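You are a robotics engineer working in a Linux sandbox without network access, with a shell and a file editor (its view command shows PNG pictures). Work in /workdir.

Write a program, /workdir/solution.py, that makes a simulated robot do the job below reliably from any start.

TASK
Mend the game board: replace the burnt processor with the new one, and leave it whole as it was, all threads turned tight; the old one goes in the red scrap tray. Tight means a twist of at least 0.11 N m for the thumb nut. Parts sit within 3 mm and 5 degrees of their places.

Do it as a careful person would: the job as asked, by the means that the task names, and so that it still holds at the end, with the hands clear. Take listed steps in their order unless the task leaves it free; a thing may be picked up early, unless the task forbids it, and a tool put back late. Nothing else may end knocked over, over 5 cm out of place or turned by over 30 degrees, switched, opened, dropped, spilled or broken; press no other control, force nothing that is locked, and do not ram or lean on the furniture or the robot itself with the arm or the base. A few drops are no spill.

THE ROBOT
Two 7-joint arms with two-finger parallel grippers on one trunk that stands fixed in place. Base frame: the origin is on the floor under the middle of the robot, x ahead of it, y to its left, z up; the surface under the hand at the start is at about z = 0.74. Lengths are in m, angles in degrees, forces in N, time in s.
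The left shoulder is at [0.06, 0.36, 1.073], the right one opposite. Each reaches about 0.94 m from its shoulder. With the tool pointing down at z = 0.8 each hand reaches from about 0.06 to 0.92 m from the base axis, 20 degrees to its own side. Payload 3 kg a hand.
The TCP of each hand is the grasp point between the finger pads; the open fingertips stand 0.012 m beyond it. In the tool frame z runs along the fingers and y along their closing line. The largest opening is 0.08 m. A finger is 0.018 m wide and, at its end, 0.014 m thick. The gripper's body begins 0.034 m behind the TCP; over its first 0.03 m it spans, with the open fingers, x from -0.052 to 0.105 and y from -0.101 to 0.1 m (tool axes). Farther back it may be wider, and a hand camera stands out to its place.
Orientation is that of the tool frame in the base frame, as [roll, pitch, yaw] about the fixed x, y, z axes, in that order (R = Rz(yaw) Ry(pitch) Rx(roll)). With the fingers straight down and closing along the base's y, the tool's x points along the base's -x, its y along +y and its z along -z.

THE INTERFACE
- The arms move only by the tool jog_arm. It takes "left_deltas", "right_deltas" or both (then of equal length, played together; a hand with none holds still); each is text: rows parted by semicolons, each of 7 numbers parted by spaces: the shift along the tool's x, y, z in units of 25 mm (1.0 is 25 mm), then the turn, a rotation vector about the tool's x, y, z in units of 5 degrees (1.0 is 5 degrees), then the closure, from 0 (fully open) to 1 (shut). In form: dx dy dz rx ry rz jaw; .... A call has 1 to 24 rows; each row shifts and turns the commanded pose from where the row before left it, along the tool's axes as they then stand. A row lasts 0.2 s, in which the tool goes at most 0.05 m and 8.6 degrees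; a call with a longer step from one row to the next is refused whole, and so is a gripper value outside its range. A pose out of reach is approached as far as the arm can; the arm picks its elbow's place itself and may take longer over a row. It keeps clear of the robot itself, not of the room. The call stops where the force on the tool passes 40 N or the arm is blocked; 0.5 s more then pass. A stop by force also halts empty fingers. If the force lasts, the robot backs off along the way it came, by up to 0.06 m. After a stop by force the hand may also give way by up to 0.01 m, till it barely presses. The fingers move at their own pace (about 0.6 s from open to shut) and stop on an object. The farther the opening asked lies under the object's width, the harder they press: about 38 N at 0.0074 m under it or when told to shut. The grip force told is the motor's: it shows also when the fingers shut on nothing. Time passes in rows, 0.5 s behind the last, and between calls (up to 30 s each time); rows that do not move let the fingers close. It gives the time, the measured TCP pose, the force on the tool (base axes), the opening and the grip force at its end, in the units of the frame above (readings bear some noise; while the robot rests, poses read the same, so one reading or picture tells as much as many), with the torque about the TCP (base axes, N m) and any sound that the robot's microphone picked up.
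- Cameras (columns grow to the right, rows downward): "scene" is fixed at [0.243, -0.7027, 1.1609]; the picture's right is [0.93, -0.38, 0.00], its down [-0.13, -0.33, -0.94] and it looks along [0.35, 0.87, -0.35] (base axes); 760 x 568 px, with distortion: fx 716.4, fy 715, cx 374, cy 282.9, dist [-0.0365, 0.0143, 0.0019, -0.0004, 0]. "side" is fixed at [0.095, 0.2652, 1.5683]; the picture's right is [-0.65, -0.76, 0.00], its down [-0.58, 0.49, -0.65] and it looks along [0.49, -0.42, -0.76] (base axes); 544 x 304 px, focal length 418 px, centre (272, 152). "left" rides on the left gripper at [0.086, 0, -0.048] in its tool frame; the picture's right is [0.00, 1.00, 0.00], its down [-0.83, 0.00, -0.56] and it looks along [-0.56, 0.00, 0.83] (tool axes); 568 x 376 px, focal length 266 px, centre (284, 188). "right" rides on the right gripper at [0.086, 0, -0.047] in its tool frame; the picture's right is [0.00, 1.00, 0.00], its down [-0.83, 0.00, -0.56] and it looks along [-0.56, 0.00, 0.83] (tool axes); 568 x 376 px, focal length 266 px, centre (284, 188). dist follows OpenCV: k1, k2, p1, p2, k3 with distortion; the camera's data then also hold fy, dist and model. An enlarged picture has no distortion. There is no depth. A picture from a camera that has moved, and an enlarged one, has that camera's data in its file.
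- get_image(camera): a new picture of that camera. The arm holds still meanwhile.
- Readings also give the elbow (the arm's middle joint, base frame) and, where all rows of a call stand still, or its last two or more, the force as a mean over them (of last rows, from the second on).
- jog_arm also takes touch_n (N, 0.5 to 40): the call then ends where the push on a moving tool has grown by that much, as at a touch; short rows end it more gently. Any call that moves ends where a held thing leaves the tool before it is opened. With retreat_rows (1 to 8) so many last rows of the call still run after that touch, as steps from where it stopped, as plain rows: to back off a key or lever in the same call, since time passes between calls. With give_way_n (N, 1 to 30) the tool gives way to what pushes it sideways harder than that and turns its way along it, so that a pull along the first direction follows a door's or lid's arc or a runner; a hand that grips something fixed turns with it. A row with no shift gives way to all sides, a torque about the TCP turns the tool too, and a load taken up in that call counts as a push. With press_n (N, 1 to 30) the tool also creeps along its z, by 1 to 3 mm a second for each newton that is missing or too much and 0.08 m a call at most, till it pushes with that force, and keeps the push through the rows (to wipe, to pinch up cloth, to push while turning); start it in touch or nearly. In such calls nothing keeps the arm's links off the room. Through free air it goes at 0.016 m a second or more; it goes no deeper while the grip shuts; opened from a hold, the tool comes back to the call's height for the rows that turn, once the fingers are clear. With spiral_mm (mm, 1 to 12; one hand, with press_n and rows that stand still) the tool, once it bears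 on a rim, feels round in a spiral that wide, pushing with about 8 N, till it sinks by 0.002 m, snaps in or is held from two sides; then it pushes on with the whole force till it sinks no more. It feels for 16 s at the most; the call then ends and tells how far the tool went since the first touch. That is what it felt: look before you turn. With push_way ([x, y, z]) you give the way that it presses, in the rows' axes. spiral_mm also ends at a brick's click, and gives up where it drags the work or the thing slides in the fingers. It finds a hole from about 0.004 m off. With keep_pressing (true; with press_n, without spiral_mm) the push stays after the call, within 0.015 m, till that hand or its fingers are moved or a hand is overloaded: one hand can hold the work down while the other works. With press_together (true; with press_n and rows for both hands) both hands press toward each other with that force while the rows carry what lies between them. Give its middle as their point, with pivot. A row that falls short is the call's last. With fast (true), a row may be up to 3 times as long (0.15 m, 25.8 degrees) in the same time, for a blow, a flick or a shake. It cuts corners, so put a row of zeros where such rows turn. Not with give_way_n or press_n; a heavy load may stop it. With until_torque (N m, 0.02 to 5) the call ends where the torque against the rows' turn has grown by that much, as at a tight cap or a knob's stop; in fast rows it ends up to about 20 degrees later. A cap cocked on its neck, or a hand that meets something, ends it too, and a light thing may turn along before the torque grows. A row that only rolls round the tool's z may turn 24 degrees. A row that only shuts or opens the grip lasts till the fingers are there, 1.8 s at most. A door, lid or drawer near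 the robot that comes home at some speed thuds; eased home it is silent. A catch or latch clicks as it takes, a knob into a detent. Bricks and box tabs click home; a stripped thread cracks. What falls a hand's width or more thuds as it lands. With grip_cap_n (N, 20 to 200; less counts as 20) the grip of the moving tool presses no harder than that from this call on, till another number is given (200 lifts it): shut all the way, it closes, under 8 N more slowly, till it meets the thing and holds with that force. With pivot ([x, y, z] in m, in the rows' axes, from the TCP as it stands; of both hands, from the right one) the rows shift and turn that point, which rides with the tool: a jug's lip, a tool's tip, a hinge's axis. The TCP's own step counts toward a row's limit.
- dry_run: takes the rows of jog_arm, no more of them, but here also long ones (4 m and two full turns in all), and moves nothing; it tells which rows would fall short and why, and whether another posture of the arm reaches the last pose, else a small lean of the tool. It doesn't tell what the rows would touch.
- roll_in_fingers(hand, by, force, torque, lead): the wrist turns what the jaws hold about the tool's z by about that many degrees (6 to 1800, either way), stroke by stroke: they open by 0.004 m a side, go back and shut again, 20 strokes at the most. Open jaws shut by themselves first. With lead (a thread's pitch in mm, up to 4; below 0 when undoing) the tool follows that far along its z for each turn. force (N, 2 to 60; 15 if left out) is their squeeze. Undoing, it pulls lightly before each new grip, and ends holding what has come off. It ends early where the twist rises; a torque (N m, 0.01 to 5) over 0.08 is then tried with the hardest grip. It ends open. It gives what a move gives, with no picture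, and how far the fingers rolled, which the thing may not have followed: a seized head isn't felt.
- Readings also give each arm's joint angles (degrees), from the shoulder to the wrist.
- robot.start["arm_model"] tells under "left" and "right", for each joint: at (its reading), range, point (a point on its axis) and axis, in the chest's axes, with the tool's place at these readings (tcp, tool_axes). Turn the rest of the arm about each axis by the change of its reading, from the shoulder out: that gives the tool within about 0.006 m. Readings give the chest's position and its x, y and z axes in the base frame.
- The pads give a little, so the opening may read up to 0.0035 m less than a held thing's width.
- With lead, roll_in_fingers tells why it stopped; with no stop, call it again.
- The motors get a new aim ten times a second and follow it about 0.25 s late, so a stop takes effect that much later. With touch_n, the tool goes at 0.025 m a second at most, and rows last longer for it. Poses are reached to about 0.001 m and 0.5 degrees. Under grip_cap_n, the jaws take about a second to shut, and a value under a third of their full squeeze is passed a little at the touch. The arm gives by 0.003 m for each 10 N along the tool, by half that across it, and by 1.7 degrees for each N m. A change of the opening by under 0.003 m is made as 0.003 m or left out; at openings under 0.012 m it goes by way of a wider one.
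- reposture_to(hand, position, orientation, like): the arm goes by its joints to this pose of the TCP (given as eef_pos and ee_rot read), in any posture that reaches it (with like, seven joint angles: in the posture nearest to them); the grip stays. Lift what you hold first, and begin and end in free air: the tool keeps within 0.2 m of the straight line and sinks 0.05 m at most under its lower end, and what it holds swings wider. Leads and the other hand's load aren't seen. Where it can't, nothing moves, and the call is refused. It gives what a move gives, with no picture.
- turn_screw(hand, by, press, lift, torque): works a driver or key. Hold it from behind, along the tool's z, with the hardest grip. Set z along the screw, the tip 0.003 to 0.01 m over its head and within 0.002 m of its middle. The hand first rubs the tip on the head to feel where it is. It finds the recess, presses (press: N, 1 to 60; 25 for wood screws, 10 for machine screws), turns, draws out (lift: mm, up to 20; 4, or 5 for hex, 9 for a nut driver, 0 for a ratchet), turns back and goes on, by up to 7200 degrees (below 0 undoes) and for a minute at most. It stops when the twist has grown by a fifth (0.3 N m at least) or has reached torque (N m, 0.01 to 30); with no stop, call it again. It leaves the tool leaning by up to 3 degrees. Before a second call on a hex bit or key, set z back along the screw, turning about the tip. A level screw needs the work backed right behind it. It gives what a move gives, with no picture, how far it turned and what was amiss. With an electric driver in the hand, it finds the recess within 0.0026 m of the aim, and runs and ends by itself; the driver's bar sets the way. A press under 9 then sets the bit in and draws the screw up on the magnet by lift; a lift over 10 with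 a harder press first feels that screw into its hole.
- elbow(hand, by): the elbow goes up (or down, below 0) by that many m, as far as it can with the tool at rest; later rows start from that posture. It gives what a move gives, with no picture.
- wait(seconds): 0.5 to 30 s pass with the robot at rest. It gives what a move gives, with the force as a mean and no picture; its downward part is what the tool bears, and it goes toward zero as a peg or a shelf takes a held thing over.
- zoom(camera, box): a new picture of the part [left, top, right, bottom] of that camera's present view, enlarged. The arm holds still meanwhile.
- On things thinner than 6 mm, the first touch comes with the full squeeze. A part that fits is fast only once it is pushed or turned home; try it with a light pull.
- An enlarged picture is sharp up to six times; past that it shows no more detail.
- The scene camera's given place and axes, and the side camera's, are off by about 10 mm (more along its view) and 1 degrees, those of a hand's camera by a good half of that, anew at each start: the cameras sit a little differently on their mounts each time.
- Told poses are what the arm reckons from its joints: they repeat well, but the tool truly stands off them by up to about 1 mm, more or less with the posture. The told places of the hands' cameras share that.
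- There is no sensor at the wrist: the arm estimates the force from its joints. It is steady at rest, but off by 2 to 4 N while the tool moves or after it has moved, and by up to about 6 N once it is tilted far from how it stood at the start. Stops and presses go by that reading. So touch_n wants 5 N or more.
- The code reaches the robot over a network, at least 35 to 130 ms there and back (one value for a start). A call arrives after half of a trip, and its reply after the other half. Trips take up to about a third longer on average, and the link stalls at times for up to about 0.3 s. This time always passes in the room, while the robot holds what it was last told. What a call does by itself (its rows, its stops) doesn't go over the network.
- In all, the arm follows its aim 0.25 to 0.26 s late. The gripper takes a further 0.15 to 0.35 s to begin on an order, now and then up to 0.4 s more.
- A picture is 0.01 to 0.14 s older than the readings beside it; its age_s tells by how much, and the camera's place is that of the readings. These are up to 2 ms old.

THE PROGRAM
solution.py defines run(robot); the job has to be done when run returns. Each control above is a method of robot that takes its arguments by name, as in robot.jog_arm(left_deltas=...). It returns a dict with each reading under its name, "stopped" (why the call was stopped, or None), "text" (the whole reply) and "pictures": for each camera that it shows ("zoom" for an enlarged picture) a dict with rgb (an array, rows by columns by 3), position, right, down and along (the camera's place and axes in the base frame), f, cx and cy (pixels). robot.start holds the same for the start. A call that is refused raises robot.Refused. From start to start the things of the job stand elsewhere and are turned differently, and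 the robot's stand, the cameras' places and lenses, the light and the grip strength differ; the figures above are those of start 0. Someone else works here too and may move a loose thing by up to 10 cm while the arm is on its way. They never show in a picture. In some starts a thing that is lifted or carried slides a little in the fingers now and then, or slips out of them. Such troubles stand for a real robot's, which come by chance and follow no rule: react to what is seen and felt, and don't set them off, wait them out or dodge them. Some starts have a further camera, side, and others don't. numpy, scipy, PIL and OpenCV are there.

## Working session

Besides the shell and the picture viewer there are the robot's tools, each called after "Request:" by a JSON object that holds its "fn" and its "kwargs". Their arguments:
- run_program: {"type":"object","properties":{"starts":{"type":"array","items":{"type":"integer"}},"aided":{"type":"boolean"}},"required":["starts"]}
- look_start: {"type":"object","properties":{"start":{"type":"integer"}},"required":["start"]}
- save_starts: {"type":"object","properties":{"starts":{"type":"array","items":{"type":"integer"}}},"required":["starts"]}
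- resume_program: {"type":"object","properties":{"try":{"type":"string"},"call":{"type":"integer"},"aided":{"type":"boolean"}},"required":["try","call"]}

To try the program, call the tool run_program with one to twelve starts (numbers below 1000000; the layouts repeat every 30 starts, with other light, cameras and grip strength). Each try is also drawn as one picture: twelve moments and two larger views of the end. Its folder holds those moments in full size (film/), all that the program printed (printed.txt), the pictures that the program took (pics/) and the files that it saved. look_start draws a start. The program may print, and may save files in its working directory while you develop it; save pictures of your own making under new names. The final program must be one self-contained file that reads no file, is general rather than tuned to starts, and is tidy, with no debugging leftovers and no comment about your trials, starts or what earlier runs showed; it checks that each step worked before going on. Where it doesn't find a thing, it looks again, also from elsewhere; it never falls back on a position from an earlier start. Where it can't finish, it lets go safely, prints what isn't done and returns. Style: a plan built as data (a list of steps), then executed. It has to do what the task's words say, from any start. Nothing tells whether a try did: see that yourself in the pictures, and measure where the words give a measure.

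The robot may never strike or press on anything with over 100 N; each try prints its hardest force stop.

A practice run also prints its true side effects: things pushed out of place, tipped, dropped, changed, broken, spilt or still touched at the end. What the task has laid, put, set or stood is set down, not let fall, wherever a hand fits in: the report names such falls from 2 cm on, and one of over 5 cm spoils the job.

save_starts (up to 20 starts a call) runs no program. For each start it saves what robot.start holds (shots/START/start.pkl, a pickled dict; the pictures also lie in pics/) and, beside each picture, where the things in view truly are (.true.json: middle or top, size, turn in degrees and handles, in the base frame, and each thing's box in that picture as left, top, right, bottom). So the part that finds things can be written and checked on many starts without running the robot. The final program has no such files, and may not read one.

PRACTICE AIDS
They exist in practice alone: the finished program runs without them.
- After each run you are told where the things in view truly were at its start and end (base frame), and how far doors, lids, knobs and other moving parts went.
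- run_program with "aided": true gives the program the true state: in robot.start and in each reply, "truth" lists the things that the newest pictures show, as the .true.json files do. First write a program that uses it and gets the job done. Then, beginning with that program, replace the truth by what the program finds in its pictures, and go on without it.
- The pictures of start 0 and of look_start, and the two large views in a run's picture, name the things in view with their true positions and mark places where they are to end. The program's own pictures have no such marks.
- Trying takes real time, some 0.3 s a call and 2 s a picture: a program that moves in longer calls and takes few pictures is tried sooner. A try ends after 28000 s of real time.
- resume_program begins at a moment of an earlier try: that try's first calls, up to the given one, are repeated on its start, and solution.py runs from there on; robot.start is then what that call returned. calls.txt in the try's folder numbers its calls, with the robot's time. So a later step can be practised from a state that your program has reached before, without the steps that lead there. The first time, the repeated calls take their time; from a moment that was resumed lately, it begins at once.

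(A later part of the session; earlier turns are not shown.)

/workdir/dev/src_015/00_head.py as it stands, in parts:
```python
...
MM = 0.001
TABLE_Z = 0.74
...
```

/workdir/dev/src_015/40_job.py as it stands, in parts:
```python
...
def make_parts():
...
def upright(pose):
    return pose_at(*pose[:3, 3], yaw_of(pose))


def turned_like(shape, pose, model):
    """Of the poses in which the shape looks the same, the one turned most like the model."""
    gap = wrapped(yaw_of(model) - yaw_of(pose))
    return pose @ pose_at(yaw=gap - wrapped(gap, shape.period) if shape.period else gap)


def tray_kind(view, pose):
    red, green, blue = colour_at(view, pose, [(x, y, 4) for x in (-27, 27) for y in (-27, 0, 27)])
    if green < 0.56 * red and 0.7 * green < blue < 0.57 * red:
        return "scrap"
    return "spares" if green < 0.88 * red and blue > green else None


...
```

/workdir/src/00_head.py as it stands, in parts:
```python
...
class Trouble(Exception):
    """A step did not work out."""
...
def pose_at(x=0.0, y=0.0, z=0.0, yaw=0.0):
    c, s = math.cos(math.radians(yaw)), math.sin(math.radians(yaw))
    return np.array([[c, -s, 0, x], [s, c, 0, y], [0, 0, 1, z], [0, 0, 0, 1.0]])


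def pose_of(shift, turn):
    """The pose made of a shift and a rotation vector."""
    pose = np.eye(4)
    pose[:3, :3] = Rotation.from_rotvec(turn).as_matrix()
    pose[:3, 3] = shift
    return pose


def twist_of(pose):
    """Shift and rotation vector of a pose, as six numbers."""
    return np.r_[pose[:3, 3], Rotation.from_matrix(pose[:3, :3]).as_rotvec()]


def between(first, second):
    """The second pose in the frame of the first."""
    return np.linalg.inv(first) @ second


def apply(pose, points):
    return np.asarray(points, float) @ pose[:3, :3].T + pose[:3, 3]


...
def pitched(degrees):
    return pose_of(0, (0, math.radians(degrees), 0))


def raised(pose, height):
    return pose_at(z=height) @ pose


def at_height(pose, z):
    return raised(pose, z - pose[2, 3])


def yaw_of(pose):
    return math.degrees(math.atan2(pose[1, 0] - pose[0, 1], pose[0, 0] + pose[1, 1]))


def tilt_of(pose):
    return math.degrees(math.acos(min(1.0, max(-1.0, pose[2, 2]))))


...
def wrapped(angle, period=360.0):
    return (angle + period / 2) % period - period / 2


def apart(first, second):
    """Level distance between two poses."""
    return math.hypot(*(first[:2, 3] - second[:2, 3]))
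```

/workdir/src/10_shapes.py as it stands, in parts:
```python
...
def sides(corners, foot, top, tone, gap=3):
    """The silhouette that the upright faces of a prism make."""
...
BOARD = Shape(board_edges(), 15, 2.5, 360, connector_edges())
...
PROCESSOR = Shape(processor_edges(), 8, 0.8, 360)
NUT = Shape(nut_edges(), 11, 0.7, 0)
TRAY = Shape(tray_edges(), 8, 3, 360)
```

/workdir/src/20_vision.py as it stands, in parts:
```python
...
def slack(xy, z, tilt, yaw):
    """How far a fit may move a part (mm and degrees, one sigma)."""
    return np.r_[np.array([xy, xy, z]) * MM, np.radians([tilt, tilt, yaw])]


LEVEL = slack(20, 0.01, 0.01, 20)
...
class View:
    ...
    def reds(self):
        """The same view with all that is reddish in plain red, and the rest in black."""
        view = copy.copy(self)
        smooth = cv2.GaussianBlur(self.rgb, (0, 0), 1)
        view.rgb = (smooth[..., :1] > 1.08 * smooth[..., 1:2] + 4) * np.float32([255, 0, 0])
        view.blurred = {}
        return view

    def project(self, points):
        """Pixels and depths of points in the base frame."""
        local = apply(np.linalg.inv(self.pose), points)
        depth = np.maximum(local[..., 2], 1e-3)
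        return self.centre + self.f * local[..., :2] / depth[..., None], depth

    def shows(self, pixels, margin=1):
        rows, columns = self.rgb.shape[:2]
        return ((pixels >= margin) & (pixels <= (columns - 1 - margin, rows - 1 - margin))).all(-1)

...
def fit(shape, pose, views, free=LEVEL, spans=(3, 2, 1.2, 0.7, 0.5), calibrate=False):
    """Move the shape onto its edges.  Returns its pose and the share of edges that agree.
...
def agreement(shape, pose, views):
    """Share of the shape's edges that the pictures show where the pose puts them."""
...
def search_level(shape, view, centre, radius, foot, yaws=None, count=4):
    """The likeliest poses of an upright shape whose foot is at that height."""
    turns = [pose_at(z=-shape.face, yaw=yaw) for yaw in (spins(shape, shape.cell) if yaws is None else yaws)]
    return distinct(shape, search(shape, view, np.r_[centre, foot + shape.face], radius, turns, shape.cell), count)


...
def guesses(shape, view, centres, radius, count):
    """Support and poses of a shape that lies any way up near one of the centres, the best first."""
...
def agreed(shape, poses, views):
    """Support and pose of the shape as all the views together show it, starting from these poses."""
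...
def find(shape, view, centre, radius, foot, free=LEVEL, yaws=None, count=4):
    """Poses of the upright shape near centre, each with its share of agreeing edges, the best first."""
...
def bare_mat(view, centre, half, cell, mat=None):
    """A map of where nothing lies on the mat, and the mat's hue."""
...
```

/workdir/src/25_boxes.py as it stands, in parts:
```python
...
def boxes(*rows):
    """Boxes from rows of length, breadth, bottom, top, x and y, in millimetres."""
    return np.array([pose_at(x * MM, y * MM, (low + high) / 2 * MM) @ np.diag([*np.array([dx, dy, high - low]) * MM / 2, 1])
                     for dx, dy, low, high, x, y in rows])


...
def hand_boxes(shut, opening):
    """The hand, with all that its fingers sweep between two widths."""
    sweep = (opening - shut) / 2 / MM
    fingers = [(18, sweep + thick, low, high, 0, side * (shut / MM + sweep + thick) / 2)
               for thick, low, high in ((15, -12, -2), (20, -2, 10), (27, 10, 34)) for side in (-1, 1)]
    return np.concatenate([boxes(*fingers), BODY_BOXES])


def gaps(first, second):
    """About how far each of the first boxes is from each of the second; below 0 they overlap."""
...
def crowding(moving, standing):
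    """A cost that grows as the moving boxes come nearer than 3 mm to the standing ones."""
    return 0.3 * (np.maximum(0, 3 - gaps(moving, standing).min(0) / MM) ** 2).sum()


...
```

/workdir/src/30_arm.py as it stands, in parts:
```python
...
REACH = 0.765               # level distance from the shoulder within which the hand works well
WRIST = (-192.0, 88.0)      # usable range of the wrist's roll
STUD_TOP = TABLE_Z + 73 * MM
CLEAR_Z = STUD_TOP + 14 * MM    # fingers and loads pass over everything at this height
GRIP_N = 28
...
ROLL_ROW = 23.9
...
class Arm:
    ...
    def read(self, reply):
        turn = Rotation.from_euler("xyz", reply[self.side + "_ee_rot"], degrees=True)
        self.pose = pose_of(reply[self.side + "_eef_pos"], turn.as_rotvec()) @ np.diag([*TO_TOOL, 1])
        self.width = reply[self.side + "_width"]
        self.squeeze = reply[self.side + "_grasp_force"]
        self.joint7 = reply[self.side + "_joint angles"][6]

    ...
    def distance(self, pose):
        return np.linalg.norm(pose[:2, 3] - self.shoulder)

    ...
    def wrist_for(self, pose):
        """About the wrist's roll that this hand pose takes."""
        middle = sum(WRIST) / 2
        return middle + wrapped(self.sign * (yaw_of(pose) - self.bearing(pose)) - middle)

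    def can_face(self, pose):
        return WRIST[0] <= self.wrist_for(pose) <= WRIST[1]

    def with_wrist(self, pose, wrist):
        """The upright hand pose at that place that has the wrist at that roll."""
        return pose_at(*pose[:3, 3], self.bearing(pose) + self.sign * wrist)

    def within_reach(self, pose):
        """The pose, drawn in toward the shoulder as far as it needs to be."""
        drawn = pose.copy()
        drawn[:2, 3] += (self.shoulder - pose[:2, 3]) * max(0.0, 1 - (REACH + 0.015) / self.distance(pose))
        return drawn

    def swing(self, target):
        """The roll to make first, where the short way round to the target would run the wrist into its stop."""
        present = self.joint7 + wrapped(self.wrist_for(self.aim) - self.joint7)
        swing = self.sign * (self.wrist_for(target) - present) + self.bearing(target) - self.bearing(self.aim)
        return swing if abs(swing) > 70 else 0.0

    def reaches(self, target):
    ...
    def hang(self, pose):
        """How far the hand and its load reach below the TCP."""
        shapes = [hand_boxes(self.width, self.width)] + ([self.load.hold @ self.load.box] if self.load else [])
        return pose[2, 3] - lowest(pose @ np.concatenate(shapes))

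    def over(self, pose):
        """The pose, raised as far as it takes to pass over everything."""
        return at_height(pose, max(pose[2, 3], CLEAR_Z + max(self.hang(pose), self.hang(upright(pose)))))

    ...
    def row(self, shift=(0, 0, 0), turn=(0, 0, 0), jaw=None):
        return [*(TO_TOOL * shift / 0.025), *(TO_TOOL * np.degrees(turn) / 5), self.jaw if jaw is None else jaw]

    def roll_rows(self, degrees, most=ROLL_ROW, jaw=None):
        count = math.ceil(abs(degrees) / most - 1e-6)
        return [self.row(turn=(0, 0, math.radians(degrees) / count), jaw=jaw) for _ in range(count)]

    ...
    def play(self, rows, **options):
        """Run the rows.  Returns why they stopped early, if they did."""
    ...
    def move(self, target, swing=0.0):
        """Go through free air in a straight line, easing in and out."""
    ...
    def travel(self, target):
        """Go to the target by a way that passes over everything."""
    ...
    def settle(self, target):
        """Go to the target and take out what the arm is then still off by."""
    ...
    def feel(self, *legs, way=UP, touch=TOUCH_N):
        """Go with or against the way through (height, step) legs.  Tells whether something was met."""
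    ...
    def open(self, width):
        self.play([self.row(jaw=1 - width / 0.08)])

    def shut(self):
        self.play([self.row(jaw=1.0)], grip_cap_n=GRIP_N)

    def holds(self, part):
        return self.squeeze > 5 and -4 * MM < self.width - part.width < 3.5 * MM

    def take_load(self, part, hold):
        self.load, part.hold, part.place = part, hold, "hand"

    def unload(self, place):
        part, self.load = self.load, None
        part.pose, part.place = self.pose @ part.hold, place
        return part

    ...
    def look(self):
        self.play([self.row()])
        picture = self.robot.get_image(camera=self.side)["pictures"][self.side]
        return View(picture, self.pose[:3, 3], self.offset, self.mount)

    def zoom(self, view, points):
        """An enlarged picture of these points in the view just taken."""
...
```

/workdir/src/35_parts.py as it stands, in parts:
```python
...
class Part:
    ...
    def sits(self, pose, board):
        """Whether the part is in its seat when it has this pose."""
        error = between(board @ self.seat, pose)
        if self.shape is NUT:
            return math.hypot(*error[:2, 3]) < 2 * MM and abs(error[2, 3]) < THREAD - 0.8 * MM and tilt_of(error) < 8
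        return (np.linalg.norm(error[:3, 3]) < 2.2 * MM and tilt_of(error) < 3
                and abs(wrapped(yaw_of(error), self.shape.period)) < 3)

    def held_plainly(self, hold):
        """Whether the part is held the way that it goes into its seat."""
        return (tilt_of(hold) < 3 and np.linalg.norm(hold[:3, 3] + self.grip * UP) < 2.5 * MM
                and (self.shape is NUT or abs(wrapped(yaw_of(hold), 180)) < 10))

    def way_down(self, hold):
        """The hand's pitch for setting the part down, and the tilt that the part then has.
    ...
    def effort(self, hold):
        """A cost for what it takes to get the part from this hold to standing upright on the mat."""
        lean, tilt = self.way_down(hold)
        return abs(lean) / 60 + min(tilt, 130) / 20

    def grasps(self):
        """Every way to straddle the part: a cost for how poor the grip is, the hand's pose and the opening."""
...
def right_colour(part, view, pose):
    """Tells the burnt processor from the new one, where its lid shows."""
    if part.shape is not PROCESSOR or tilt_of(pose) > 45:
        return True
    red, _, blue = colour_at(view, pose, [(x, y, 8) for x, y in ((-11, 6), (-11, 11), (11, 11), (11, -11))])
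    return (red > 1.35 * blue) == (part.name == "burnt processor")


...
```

```bash
cd /workdir && cat > src/40_bench.py <<'E'


# --------------------------------------------------------------------------
# The bench: where everything is
# --------------------------------------------------------------------------

def honeycomb(pitch, radius):
    """Points of a hexagonal grid round the origin, the nearest first."""
    grid = [pitch * np.array([i + j / 2, j * 0.866]) for i, j in itertools.product(range(-4, 5), repeat=2)]
    return sorted((point for point in grid if math.hypot(*point) < radius), key=lambda point: math.hypot(*point))


def cube(centre, half):
    return centre + half * np.array(list(itertools.product((-1, 1), (-1, 1), (-0.5, 0.5))))


TILES = honeycomb(0.05, 0.105)
VANTAGES = [(np.zeros(2), wrist) for wrist in (30, -90, -170)] + [(shift, 30) for shift in honeycomb(0.19, 0.2)[1:]]


class Bench:
    def __init__(self, robot):
        self.robot = robot
        self.arms = [Arm(robot, "left"), Arm(robot, "right")]
        self.active = None
        self.parts = make_parts()
        self.board = None
        self.trays = {}
        self.mat = None         # its hue
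        self.free = None        # places on it, and the room round each

    # ---- the arms

    def rest(self, arm):
        arm.travel(pose_at(0.42, 0.40 * arm.sign, 1.0))

    def use(self, arm):
        """Make that arm the working one, with the other out of its way."""
        if arm is not self.active:
            for other in self.arms:
                if other is not arm and self.active in (None, other):
                    self.rest(other)
            self.active = arm
        return arm

    def arm_for(self, *poses):
        return min(self.arms, key=lambda arm: max(arm.distance(pose) for pose in poses))

    def ready(self, arm):
        self.use(arm)
        if not arm.calibrated:
            self.calibrate(arm)
        return arm

    def calibrate(self, arm):
        """Learn how the camera sits on the hand from four views round the board."""
        self.see_board(arm)
        views, poses = [], []
        for wrist, height in ((65, 0.15), (-20, 0.19), (-105, 0.15), (-185, 0.19)):
            place = arm.within_reach(raised(self.board @ pose_at(y=-0.015), height))
            arm.travel(arm.with_wrist(place, wrist))
            views.append(arm.look())
            yaws = yaw_of(self.board) + np.array([-3, 0, 3])
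            found = find(BOARD, views[-1], self.board[:2, 3], 0.03, TABLE_Z, slack(20, 20, 1, 20), yaws)
            if not found or found[0][1] < 0.3:
                raise Trouble("lost sight of the board")
            poses.append(found[0][0])
        terms = np.vstack([np.c_[np.eye(3)[:, :2], -view.pose[:3, :3]] for view in views])
        seen = np.concatenate([pose[:3, 3] - (0, 0, TABLE_Z) for pose in poses])
        x, y, *shift = np.linalg.lstsq(terms, seen, rcond=None)[0]
        for view in views:
            view.mount = arm.mount @ pose_at(*shift)
        spans = (3, 2, 1.5, 1.2, 1, 0.7, 0.5, 0.5)
        board, _ = fit(BOARD, pose_at(x, y, TABLE_Z, yaw_of(poses[1])), views, LEVEL, spans, calibrate=True)
        if min(agreement(BOARD, board, [view]) for view in views) < 0.33:
            raise Trouble("the views of the board disagree")
        self.board, arm.mount, arm.calibrated = board, views[0].mount, True

    # ---- the board, the trays and the mat

    def survey(self, arms):
        """Views of the whole bench from high up, one after another."""
        for x, y in ((0.38, 0.14), (0.54, 0.28), (0.54, 0.0), (0.40, 0.40)):
            for arm in arms:
                self.use(arm).travel(pose_at(x, y * arm.sign, 1.04))
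                yield arm.look()

    def find_board(self):
        for view in self.survey([self.active] if self.active else self.arms):
            found = find(BOARD, view, view.pose[:2, 3] + (0.25, 0), 0.36, TABLE_Z, slack(20, 20, 1, 20))
            if found and found[0][1] > 0.4:
                self.board = pose_at(*found[0][0][:2, 3], TABLE_Z, yaw_of(found[0][0]))
                return
        raise Trouble("the board is nowhere to be seen")

    def track_board(self, view):
        """Follow the board in this view.  Tells whether it was seen."""
        free = slack(20, 0.7, 0.15, 20) if self.active.calibrated else slack(20, 20, 1, 20)
        found = find(BOARD, view, self.board[:2, 3], 0.13, TABLE_Z, free)
        if not found or found[0][1] < 0.33:
            return False
        pose, _ = fit(BOARD, found[0][0], [view], free, (0.7, 0.5))
        height = pose[2, 3] if self.active.calibrated else TABLE_Z
        self.board = at_height(upright(pose), np.clip(height, TABLE_Z - MM, TABLE_Z + MM))
        return True

    def see_board(self, arm):
        """Look at the board from right above it, and return that view."""
        for _ in range(4):
            place = arm.within_reach(raised(self.board, 0.135))
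            arm.travel(place if arm.can_face(place) else arm.with_wrist(place, 70))
            view, before = arm.look(), self.board
            if not self.track_board(view):
                self.find_board()
            elif apart(before, self.board) < 0.015:
                return view
        raise Trouble("the board can't be made out")

    def spot_tray(self, view, kind, centre, radius):
        for score, pose in search_level(TRAY, view.reds(), centre, radius, TABLE_Z, count=8):
            if score > 0.45 and tray_kind(view, pose) == kind:
                self.trays[kind] = pose_at(*pose[:3, 3], wrapped(yaw_of(pose), 90))
                return True
        return False

    def tray(self, kind):
        """Where that tray stands; it is looked for if that isn't known."""
        if kind in self.trays:
            return self.trays[kind]
        for arm in self.arms if kind == "scrap" else self.arms[::-1]:
            for view in self.survey([arm]):
                if self.spot_tray(view, kind, view.pose[:2, 3] + (0.25, 0), 0.4):
                    return self.trays[kind]
        raise Trouble("the %s tray is nowhere to be seen" % kind)

    def map_mat(self):
        """Find bare places on the mat that both arms reach."""
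        arm = self.ready(self.arm_for(self.board))
        cell, centre, bare = 5 * MM, self.board[:2, 3] - (0.1, 0), False
        for side in (0, 0.14, -0.14):
            arm.travel(arm.within_reach(pose_at(max(0.34, centre[0] - 0.12), centre[1] + side, 1.0)))
            seen, self.mat = bare_mat(arm.look(), centre, 0.32, cell, self.mat)
            bare = bare | seen
            room = cv2.distanceTransform(np.pad(bare, 1).astype(np.uint8), cv2.DIST_L2, 5)[1:-1:2, 1:-1:2] * cell
            spots, room = centre + (2 * np.argwhere(room > 0.04) - len(bare) // 2) * cell, room[room > 0.04]
            good = np.linalg.norm(spots - self.board[:2, 3], axis=1) > 0.16
            for other in self.arms:
                good &= np.linalg.norm(spots - other.shoulder, axis=1) < 0.72
            self.free = spots[good], room[good]
            if good.sum() > 350:
                return
        if good.sum() < 60:
            raise Trouble("there is no room on the mat")

    def others(self, part):
        """The other parts whose place is known, each with its pose."""
        return [(other, self.board @ other.seat if other.place == "seat" else other.pose)
                for other in self.parts.values() if other is not part and (other.place == "seat" or other.pose is not None)]

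    def standing(self, part):
        """Boxes round all that is known to stand on the bench, but for this part."""
        things = [self.board @ BOARD_BOXES] + [pose @ other.box for other, pose in self.others(part)]
        things += [tray @ TRAY_BOXES for tray in self.trays.values()]
        return np.concatenate(things + ([self.trays["spares"] @ PAD_BOX] if "spares" in self.trays else []))

    def free_spot(self, part, wanted):
        """A place on the bare mat near the board, with the wanted room round it if that can be had."""
        spots, room = self.free
        posts = np.array([pose_at(*spot, TABLE_Z) for spot in spots]) @ boxes((1, 1, 0, 80, 0, 0))
        room = np.minimum(room, gaps(posts, self.standing(part)).min(1))
        from_stack = np.linalg.norm(spots - self.board[:2, 3], axis=1)
        cost = from_stack - 3 * np.minimum(room, wanted) + 30 * (np.maximum(0, 0.052 - room) + np.maximum(0, 0.16 - from_stack))
        return pose_at(*spots[cost.argmin()], TABLE_Z, yaw_of(self.board))

    # ---- parts that stand where they were put

    def locate(self, arm, part):
        """See where the part is now."""
        if part.place == "seat":
            found = self.see_seated(arm, part)
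        else:
            found = part.place in FLOORS and self.see_standing(arm, part)
        if not found:
            self.trace(arm, part)

    def see_seated(self, arm, part):
        view = self.see_board(arm)
        part.pose = seat = self.board @ part.seat
        if part.shape is NUT:
            close = arm.zoom(view, apply(raised(seat, 2 * MM), NUT.points))
            pose, share = max((fit(NUT, raised(seat, rise * MM), [close], slack(0.05, 5, 0.1, 0.1), (1.5, 1, 0.7, 0.5))
                               for rise in (0, 2, 4)), key=lambda found: found[1])
            part.pose = at_height(seat, pose[2, 3])
            return share > 0.5 and pose[2, 3] > seat[2, 3] - 1.5 * MM
        pose = self.examine(arm, view, part, seat, slack(1.5, 1, 1, 2))
        if pose is None or not part.sits(pose, self.board):
            return False
        part.pose = at_height(upright(pose), seat[2, 3])
        return True

    def see_standing(self, arm, part):
        foot, back = FLOORS[part.place], 0.0
        for _ in range(4):
            arm.travel(arm.within_reach(pose_at(part.pose[0, 3] - back, part.pose[1, 3], foot + 0.105)))
            pose = self.spot(arm, arm.look(), part, foot)
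            if pose is None and back:
                break
            if pose is None:
                back = 0.1
                continue
            right_below, part.pose, back = not back and apart(pose, part.pose) < 0.03, pose, 0.0
            if right_below:
                return True
        return False

    def spot(self, arm, view, part, foot):
        """Search the view for the part, standing upright at that height."""
        found = [pose for pose, share in find(part.shape, view, part.pose[:2, 3], 0.13, foot)
                 if share > 0.25 and all(apart(pose, other) > 0.015 for _, other in self.others(part))]
        for pose in found[:2]:
            pose = self.examine(arm, view, part, pose, slack(20, 0.7, 0.3, 20))
            if pose is not None and abs(pose[2, 3] - foot) < 2.5 * MM:
                return turned_like(part.shape, upright(pose), part.pose)
        return None

    def examine(self, arm, view, part, pose, free):
        """Fit the part closely in an enlarged picture.  Returns its pose, or None if it isn't there."""
        close = arm.zoom(view, apply(pose, part.shape.points))
        pose, share = fit(part.shape, pose, [close], free, (2, 1.4, 1, 0.7, 0.5, 0.4))
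        return pose if share > 0.55 and right_colour(part, close, pose) else None

    # ---- parts that may lie anywhere, any way up

    def trace(self, arm, part):
        """Search round the part's last place for it."""
        part.place = "loose"
        self.see_board(arm)
        known = [other.shape.middle(pose) for other, pose in self.others(part)]

        def possible(pose):
            middle = part.shape.middle(pose)
            return middle[2] > TABLE_Z - 8 * MM and all(math.dist(middle, other) > 8 * MM for other in known)

        for lead in self.leads(arm, part, possible):
            pose = self.inspect(arm, part, lead)
            if pose is not None and possible(pose):
                part.pose = turned_like(part.shape, pose, part.pose)
                part.place = "seat" if part.sits(pose, self.board) else "loose"
                return
            known.append(part.shape.middle(lead))
        raise Trouble("the %s is nowhere to be seen" % part.name)

    def leads(self, arm, part, possible):
        """Poses in which something like the part shows, from one vantage after another."""
        shape = part.shape
        for shift, wrist in VANTAGES:
            centre = part.pose[:2, 3] + shift
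            place = arm.with_wrist(pose_at(*centre, 0.95), wrist) @ pose_at(x=-0.04)
            if not 0.25 < place[0, 3] < self.board[0, 3] + 0.1 + 0.2 * (not shift.any()):
                continue
            arm.travel(arm.within_reach(place))
            view, found = arm.look(), [(0.0, None)]
            for tile in centre + TILES:
                middle = np.r_[tile, TABLE_Z + 0.02]
                if not view.shows(view.project(middle)[0]) or bare_mat(view, tile, 0.04, 3 * MM, self.mat)[0].mean() > 0.99:
                    continue
                sight = middle - view.pose[:3, 3]
                centres = [middle + sight * rise / sight[2] for rise in (-0.01, 0.012, 0.034, 0.056)]
                centres = centres[:2] + [high for high in centres[2:] if math.dist(high[:2], self.board[:2, 3]) < 0.07]
                close = arm.zoom(view, cube(middle, 0.03 + shape.radius))
                found += [guess for guess in guesses(shape, close, centres, 0.032, 30) if possible(guess[1])][:1]
                if found[-1][0] > 0.5:
                    break
            for support, pose in sorted(found, key=lambda guess: -guess[0])[:2]:
                if support > 0.12 and possible(pose):
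                    yield pose

    def inspect(self, arm, part, lead):
        """Look at a lead from three sides.  Returns the part's pose, or None if it isn't the part."""
        shape, middle = part.shape, part.shape.middle(lead)
        views, poses = [], [lead]
        for wrist in (60, -60, -180):
            arm.travel(arm.with_wrist(arm.within_reach(pose_at(*middle[:2], max(0.85, middle[2] + 0.095))), wrist))
            views.append(arm.zoom(arm.look(), cube(middle, shape.radius + 0.012)))
            poses += [pose for _, pose in guesses(shape, views[-1], [middle], 0.012 + 0.2 * shape.radius, 12)[:3]]
        support, pose = agreed(shape, poses, views)
        return pose if support > 0.28 and sum(right_colour(part, view, pose) for view in views) > 1 else None
E
git mv 2>/dev/null; rm -f src/40_job.py; cat > src/45_job.py <<'E'


# --------------------------------------------------------------------------
# The job
# --------------------------------------------------------------------------

STROKE = 11 * ROLL_ROW
TIGHT_NM = 0.15


class Job(Bench):
    def bring(self, name, place):
        """Get a part to its seat, the mat or the scrap tray, and see that it is there."""
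        part = self.parts[name]
        if part.place == "spares" and part.pose is None:
            part.pose = self.tray("spares")
        for _ in range(8):
            arm = self.ready(self.arm_to_bring(part, place))
            arrived = part.place == place
            self.locate(arm, part)
            if place == "scrap" and arrived:
                inside = np.abs(between(self.trays["scrap"], part.shape.middle(part.pose)[:, None] * 0 + part.pose)[:3, 3])
            if part.place == place:
                return
        raise Trouble("the %s doesn't get there" % name)
E
echo
```

```text
(no output)
```

```bash
cd /workdir && cat > src/45_job.py <<'E'


# --------------------------------------------------------------------------
# The job
# --------------------------------------------------------------------------

STROKE = 11 * ROLL_ROW
TIGHT_NM = 0.15
MEETING = np.array([0.45, 0.0, 0.98])   # where one hand passes a part to the other


class Job(Bench):
    def bring(self, name, place):
        """Get a part to its seat, the mat or the scrap tray, and see that it is there."""
        part = self.parts[name]
        if part.place == "spares" and part.pose is None:
            part.pose = self.tray("spares")
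        for _ in range(8):
            arm = self.ready(self.arm_to_bring(part, place))
            self.locate(arm, part)
            if part.place == place:
                return
            if part.shape is NUT and part.place == "seat":
                self.unscrew(arm, part)
            else:
                self.pick(arm, part, place)
            if not self.suits(arm, part, part.hold, place):
                self.park(self.turn_over(arm, part) if part.way_down(part.hold)[1] > 179 else arm, part)
            elif place == "seat":
                self.mount(arm, part)
            else:
                return self.throw_out(arm, part)
        raise Trouble("the %s doesn't get there" % name)

    def goal(self, part, place):
        return self.tray("scrap") if place == "scrap" else self.board @ part.seat

    def arm_to_bring(self, part, place):
        start = self.board @ part.seat if part.place == "seat" else part.pose
        arm = self.arm_for(start) if place == "mat" else self.arm_for(start, self.goal(part, place))
        if part.place == place and self.active.distance(start) < REACH:
            return self.active
        return arm if arm.distance(start) < REACH else self.arm_for(start)

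    def suits(self, arm, part, hold, place):
        """Whether this arm can bring the part there with this hold, without laying it down in between."""
        goal = self.goal(part, place)
        if place == "mat" or arm.distance(goal) > REACH and arm is not self.arm_for(goal):
            return False
        return place == "scrap" or (part.held_plainly(hold)
                                    and (part.shape is NUT or arm.can_face(goal @ np.linalg.inv(hold))))

    # ---- taking

    def choose(self, arm, part, options):
        """The best of the (cost, hand pose, opening) options, with the room round the hand counted in."""
        behind = max(self.board[0, 3] + 0.11, options[0][1][0, 3] + 0.04)
        standing = np.concatenate([self.standing(part), BENCH_BOX, pose_at(behind, self.board[1, 3], TABLE_Z) @ LEAFLET_BOX])
        queue = [(option[0], False, number) for number, option in enumerate(options)]
        heapq.heapify(queue)
        while queue:
            cost, counted, number = heapq.heappop(queue)
            _, hand, opening = options[number]
            if counted and arm.reaches(hand):
                return hand, opening
            if not counted:
                way = [hand, hand @ pose_at(z=0.015), hand @ pose_at(z=0.03), raised(hand, 0.015), raised(hand, 0.04)]
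                moving = np.concatenate([pose @ hand_boxes(part.width, opening) for pose in way])
                heapq.heappush(queue, (cost + crowding(moving, standing), True, number))
        raise Trouble("the hand can't get at the %s" % part.name)

    def plan_grasp(self, arm, part, place):
        if part.place == "seat":
            grasp = raised(part.pose, part.grip)
            return grasp if arm.can_face(grasp) else grasp @ pose_at(yaw=180), part.opening
        options = []
        for cost, hand, opening in part.grasps():
            hold = between(hand, part.pose)
            cost += tilt_of(hand) / 60 + abs(arm.wrist_for(hand) - 20) / 1000
            cost += 0 if self.suits(arm, part, hold, place) else 1 + part.effort(hold)
            cost += sum(3 * math.exp(-np.linalg.norm(twist_of(between(hand, failed)) / slack(6, 6, 30, 30)))
                        for failed in part.failed)
            options.append((cost, hand, opening))
        return self.choose(arm, part, options)

    def pick(self, arm, part, place):
        """Grip a part that is free, and lift it clear."""
        if arm.distance(part.pose) > REACH + 0.02 and arm is not self.arm_for(part.pose):
            raise Trouble("the %s is out of this arm's reach" % part.name)
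        grasp, opening = self.plan_grasp(arm, part, place)
        part.failed.append(grasp)
        way, near = grasp[:3, 2], grasp @ pose_at(z=0.03)
        arm.jaw = 1 - opening / 0.08
        arm.travel(arm.over(near))
        depth = way @ grasp[:3, 3]
        if tilt_of(grasp) < 1 or not arm.feel((near[2, 3], 5 * MM)):
            arm.feel((depth + 4 * MM, 5 * MM), (depth, 2 * MM), way=way)
        if way @ arm.pose[:3, 3] > depth + 2.5 * MM:
            raise Trouble("the hand can't get down to the %s" % part.name)
        arm.settle(grasp)
        arm.shut()
        if not arm.holds(part):
            raise Trouble("the grip missed the %s" % part.name)
        self.lift(arm, part, pose_at(*between(arm.pose, grasp)[:3, 3] * (1, 0, 1)) @ between(grasp, part.pose))
        part.failed.clear()

    def lift(self, arm, part, hold):
        start, came_from = arm.pose[2, 3], part.place
        arm.take_load(part, hold)
        if came_from not in FLOORS and arm.feel((start + 6 * MM, 2 * MM), (arm.over(arm.aim)[2, 3], 5 * MM), touch=9):
            arm.feel((start, 2 * MM))
            on_stud = part.shape is NUT and apart(arm.pose @ hold, self.board @ part.seat) < 3 * MM
            arm.unload("seat" if on_stud else "loose")
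            raise Trouble("the %s doesn't come free" % part.name)
        arm.rise()

    def turn_over(self, giver, part):
        """Pass a part that is held upside down to the other hand, which takes it from the other side."""
        taker = next(arm for arm in self.arms if arm is not giver)
        self.active, taker.jaw = None, 1 - (part.opening + 6 * MM) / 0.08
        facing = {}
        for arm, yaw in ((giver, -90 * giver.sign), (taker, 0)):
            arm.travel(pose_at(*MEETING + (0, 0.2 * arm.sign, 0), yaw))
            facing[arm] = pose_of(MEETING, (-math.pi / 2 * arm.sign, 0, 0)) @ pose_at(yaw=yaw)
        giver.move(facing[giver] @ pose_at(z=0.03))
        grasp = facing[taker].copy()
        grasp[:3, 3] = part.shape.middle(giver.pose @ part.hold) + grasp[:3, 2] * (part.grip - part.shape.height / 2)
        taker.move(grasp @ pose_at(z=0.06))
        depth = grasp[:3, 2] @ grasp[:3, 3]
        if taker.feel((depth, 4 * MM), way=grasp[:3, 2]):
            raise Trouble("the hands can't meet round the %s" % part.name)
        taker.settle(grasp)
        taker.shut()
        if not taker.holds(part):
            raise Trouble("the grip missed the %s" % part.name)
        giver.unload("loose")
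        taker.take_load(part, pose_at(0, 0, -part.grip, 90 * round(yaw_of(between(taker.pose, part.pose)) / 90)))
        giver.open(part.opening + 6 * MM)
        return self.use(taker)

    # ---- putting

    def release(self, arm, part, place):
        arm.unload(place)
        arm.open(part.opening)
        arm.rise()

    def set_down(self, arm, part, spot, place, lean=0.0):
        """Lower the part in the hand until it stands on the spot, and let go."""
        options = []
        for turn in range(-180, 180, 30):
            hand = spot @ pose_at(yaw=turn - yaw_of(part.hold)) @ pitched(lean)
            options.append((abs(turn) / 180, at_height(hand, FLOORS[place] + arm.hang(hand)), part.opening))
        hand, _ = self.choose(arm, part, options)
        arm.travel(raised(hand, 0.02))
        arm.feel((hand[2, 3] + 8 * MM, 4 * MM), (hand[2, 3] - 2.5 * MM, 2 * MM))
        self.release(arm, part, place if tilt_of(arm.pose @ part.hold) < 8 else "loose")

    def park(self, arm, part):
        lean, _ = part.way_down(part.hold)
        lean = lean if abs(lean) > 3 else 0.0
        self.set_down(arm, part, self.free_spot(part, 0.12 if abs(lean) > 10 else 0.07), "mat", lean)

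    def see_scrap_tray(self, arm):
        for _ in range(3):
            tray = self.trays["scrap"]
            arm.travel(arm.within_reach(pose_at(*tray[:2, 3], CLEAR_Z + 0.02)))
            if not self.spot_tray(arm.look(), "scrap", tray[:2, 3], 0.13):
                del self.trays["scrap"]
                break
            if apart(tray, self.trays["scrap"]) < 10 * MM:
                return self.trays["scrap"]
        raise Trouble("the scrap tray isn't where it was seen")

    def throw_out(self, arm, part):
        self.set_down(arm, part, self.see_scrap_tray(arm), "scrap")
        self.locate(arm, part)
        part.place = "loose"
        x, y, z = apply(np.linalg.inv(self.see_scrap_tray(arm)), part.shape.middle(part.pose))
        if max(abs(x), abs(y)) > 0.04 or z > 0.025:
            raise Trouble("the %s isn't in the scrap tray" % part.name)
        part.place = "scrap"

    def check_hold(self, arm, view, part):
        """Measure how the part sits in the fingers."""
        expected = arm.pose @ part.hold
        close = arm.zoom(view, apply(expected, part.shape.points))
        pose, share = fit(part.shape, expected, [close], slack(0.6, 0.4, 0.4, 1), (1.2, 0.8, 0.5, 0.4))
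        for x, z in ((0, 0), (-3, 0), (3, 0), (0, -3), (-3, -3), (3, -3), (0, -6)):
            start = arm.pose @ pose_at(x * MM, 0, z * MM) @ part.hold
            slid, better = fit(part.shape, start, [close], slack(4, 4, 8, 2), (4, 3, 2, 1.4, 1, 0.7, 0.5, 0.4))
            if better > share + 0.15:
                pose, share = slid, better - 0.14
        hold = between(arm.pose, pose)
        if share < 0.45 or tilt_of(hold) > 3 or part.shape is NUT and math.hypot(*hold[:2, 3]) > 1.2 * MM:
            raise Trouble("the %s has shifted in the fingers" % part.name)
        part.hold = pose_at(*hold[:3, 3], 0 if part.shape is NUT else yaw_of(hold))

    def line_up(self, arm, part):
        """Bring the part in the hand just over its place.  Returns the hand's pose for it seated."""
        for _ in range(4):
            before = self.board @ part.seat
            hover = at_height(before, STUD_TOP + 5 * MM) @ np.linalg.inv(part.hold)
            if part.shape is NUT:
                hover = arm.with_wrist(hover, 30)
            if apart(arm.pose, hover) < 0.01:
                arm.move(hover, arm.swing(hover))
            else:
                arm.travel(hover)
            view = arm.look()
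            if not self.track_board(view):
                self.see_board(arm)
            elif apart(before, self.board @ part.seat) < 4 * MM:
                self.check_hold(arm, view, part)
                seat = self.board @ part.seat
                if part.shape is NUT:
                    seat = pose_at(*seat[:3, 3], yaw_of(arm.aim))
                return seat @ np.linalg.inv(part.hold)
        raise Trouble("the board can't be made out")

    def insert(self, arm, part, entry, depth):
        """Lower the part onto its place, which begins entry above the seat, until it is depth above it."""
        for attempt in range(3):
            goal = self.line_up(arm, part)
            seated = goal[2, 3]
            arm.settle(raised(goal, entry + 2.5 * MM))
            arm.feel((seated + max(depth, entry - 4 * MM), 1.2 * MM), (seated + depth + 3 * MM, 4 * MM),
                     (seated + depth - 1.5 * MM, 1.5 * MM))
            if arm.pose[2, 3] > seated + depth + 1.5 * MM and attempt:
                arm.play([arm.row()] * 3, press_n=8, spiral_mm=3)
            if arm.pose[2, 3] < seated + depth + 1.5 * MM:
                return
            arm.feel((STUD_TOP + 5 * MM - part.hold[2, 3], 3 * MM), touch=12)
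        raise Trouble("the %s doesn't go into its place" % part.name)

    def mount(self, arm, part):
        entry = 4.5 * MM if part.shape is PROCESSOR else STUD_TOP - TABLE_Z - part.seat[2, 3]
        self.insert(arm, part, entry, THREAD if part.shape is NUT else 0.0)
        if part.shape is not NUT:
            return self.release(arm, part, "seat")
        arm.unload("seat")
        room = arm.wrist_for(arm.aim) - WRIST[0] if arm.sign > 0 else WRIST[1] - arm.wrist_for(arm.aim)
        self.stroke(arm, part, -min(room, STROKE), back=0)

    # ---- threads

    def rise_of(self, nut):
        """How far a nut stood above its seat when it was last seen on its stud."""
        if nut.place != "seat":
            raise Trouble("the %s isn't on its thread" % nut.name)
        return between(self.board @ nut.seat, nut.pose)[2, 3]

    def straddle(self, arm, nut, rise, way):
        """Put the open fingers round a nut, the wrist wound up for strokes that way (1 undoes)."""
        place = raised(self.board @ nut.seat, nut.grip + max(0.0, rise))
        place = arm.with_wrist(place, 72 if way * arm.sign < 0 else 72 - STROKE)
        arm.jaw = 1 - nut.opening / 0.08
        arm.travel(raised(place, 0.02))
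        if arm.feel((place[2, 3], 4 * MM)) and arm.pose[2, 3] > place[2, 3] + 2 * MM:
            raise Trouble("the hand can't get down to the %s" % nut.name)
        arm.settle(place)

    def stroke(self, arm, nut, degrees, back=None):
        """Grip, turn, let go and turn back."""
        wide = 1 - nut.opening / 0.08
        rows = [arm.row(jaw=1.0), *arm.roll_rows(degrees, jaw=1.0), arm.row(jaw=wide)]
        if arm.play(rows + arm.roll_rows(-degrees if back is None else back, jaw=wide), grip_cap_n=GRIP_N):
            raise Trouble("the hand was stopped while turning the %s" % nut.name)

    def unscrew(self, arm, nut):
        """Turn the nut off its stud and lift it clear."""
        for _ in range(5):
            rise = self.rise_of(nut)
            strokes = min(4, round((THREAD - 0.4 * MM - rise) / PITCH * 360 / STROKE))
            self.straddle(arm, nut, rise, 1)
            if strokes < 2:
                break
            for _ in range(strokes):
                self.stroke(arm, nut, STROKE)
            self.locate(arm, nut)
        else:
            raise Trouble("the %s doesn't turn" % nut.name)
        reply = self.robot.roll_in_fingers(hand=arm.side, by=-900, lead=-PITCH / MM, force=20)
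        arm.read(reply)
        arm.aim, arm.jaw, nut.place = arm.pose, 1 - nut.opening / 0.08, "loose"
        if "come off" not in reply["text"]:
            raise Trouble("the %s doesn't come off" % nut.name)
        arm.shut()
        self.lift(arm, nut, pose_at(z=-nut.grip))

    def screw_on(self, name):
        """Set a nut on its stud and turn it until it is tight."""
        nut, before = self.parts[name], math.inf
        self.bring(name, "seat")
        for _ in range(6):
            arm, rise = self.active, self.rise_of(nut)
            turning = 0.5 * MM < rise < before - 0.3 * MM
            if not turning and rise > 2 * MM:
                break
            self.straddle(arm, nut, rise - MM, -1)
            if turning:
                for _ in range(min(4, math.ceil(rise / PITCH * 360 / STROKE))):
                    self.stroke(arm, nut, -STROKE)
            elif self.twist_home(arm, nut):
                return
            before = rise
            self.locate(arm, nut)
        nut.place = "loose"
        raise Trouble("the %s doesn't come tight" % name)

    def twist_home(self, arm, nut):
        """Turn the nut slowly until it has twice in a row resisted with more than the twist needed."""
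        start, resisted = arm.aim, 0
        for _ in range(5):
            arm.shut()
            stopped = arm.play(arm.roll_rows(-160, 8), until_torque=TIGHT_NM)
            resisted = resisted + 1 if stopped and "torque" in stopped else 0
            arm.open(nut.opening)
            if resisted == 2:
                return True
            arm.move(start, arm.swing(start))
        return False

    # ---- leaving off

    def withdraw(self):
        for arm in self.arms:
            self.rest(arm)

    def recover(self):
        """Get to a safe state: the hands up, and nothing in them."""
        for arm in sorted(self.arms, key=lambda arm: arm.load is not None):
            if arm.load is None and arm.jaw == 1:
                arm.open(min(0.08, arm.width + 0.012))
            arm.feel((arm.over(arm.pose)[2, 3], 4 * MM), touch=15)
            if arm.load:
                self.park(self.use(arm), arm.load)
E
cat > src/50_plan.py <<'E'


# --------------------------------------------------------------------------
# The plan
# --------------------------------------------------------------------------

PLAN = [
    ("find the board", Job.find_board),
    ("find room on the mat", Job.map_mat),
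    ("take off the first nut", Job.bring, "first nut", "mat"),
    ("take off the second nut", Job.bring, "second nut", "mat"),
    ("take off the fan guard", Job.bring, "fan guard", "mat"),
    ("take off the fan", Job.bring, "fan", "mat"),
    ("take off the heat sink", Job.bring, "heat sink", "mat"),
    ("put the burnt processor in the scrap tray", Job.bring, "burnt processor", "scrap"),
    ("put in the new processor", Job.bring, "new processor", "seat"),
    ("put on the heat sink", Job.bring, "heat sink", "seat"),
    ("put on the fan", Job.bring, "fan", "seat"),
    ("put on the fan guard", Job.bring, "fan guard", "seat"),
    ("screw the first nut tight", Job.screw_on, "first nut"),
    ("screw the second nut tight", Job.screw_on, "second nut"),
    ("take the hands away", Job.withdraw),
]
ATTEMPTS = 8


def attempt(job, action, *arguments):
    """Run one action.  Tells whether it worked."""
    try:
        action(job, *arguments)
        return True
    except (Trouble, job.robot.Refused) as trouble:
        print("  trouble:", trouble)
        return False


def run(robot):
    job = Job(robot)
    for number, (title, action, *arguments) in enumerate(PLAN):
        for _ in range(ATTEMPTS):
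            if attempt(job, action, *arguments):
                break
            if not any(attempt(job, Job.recover) for _ in range(3)):
                break
        else:
            attempt(job, Job.withdraw)
            print("Not done:", "; ".join(step[0] for step in PLAN[number:-1]))
            return
    print("The board is mended.")
E
```

```text
(no output)
```

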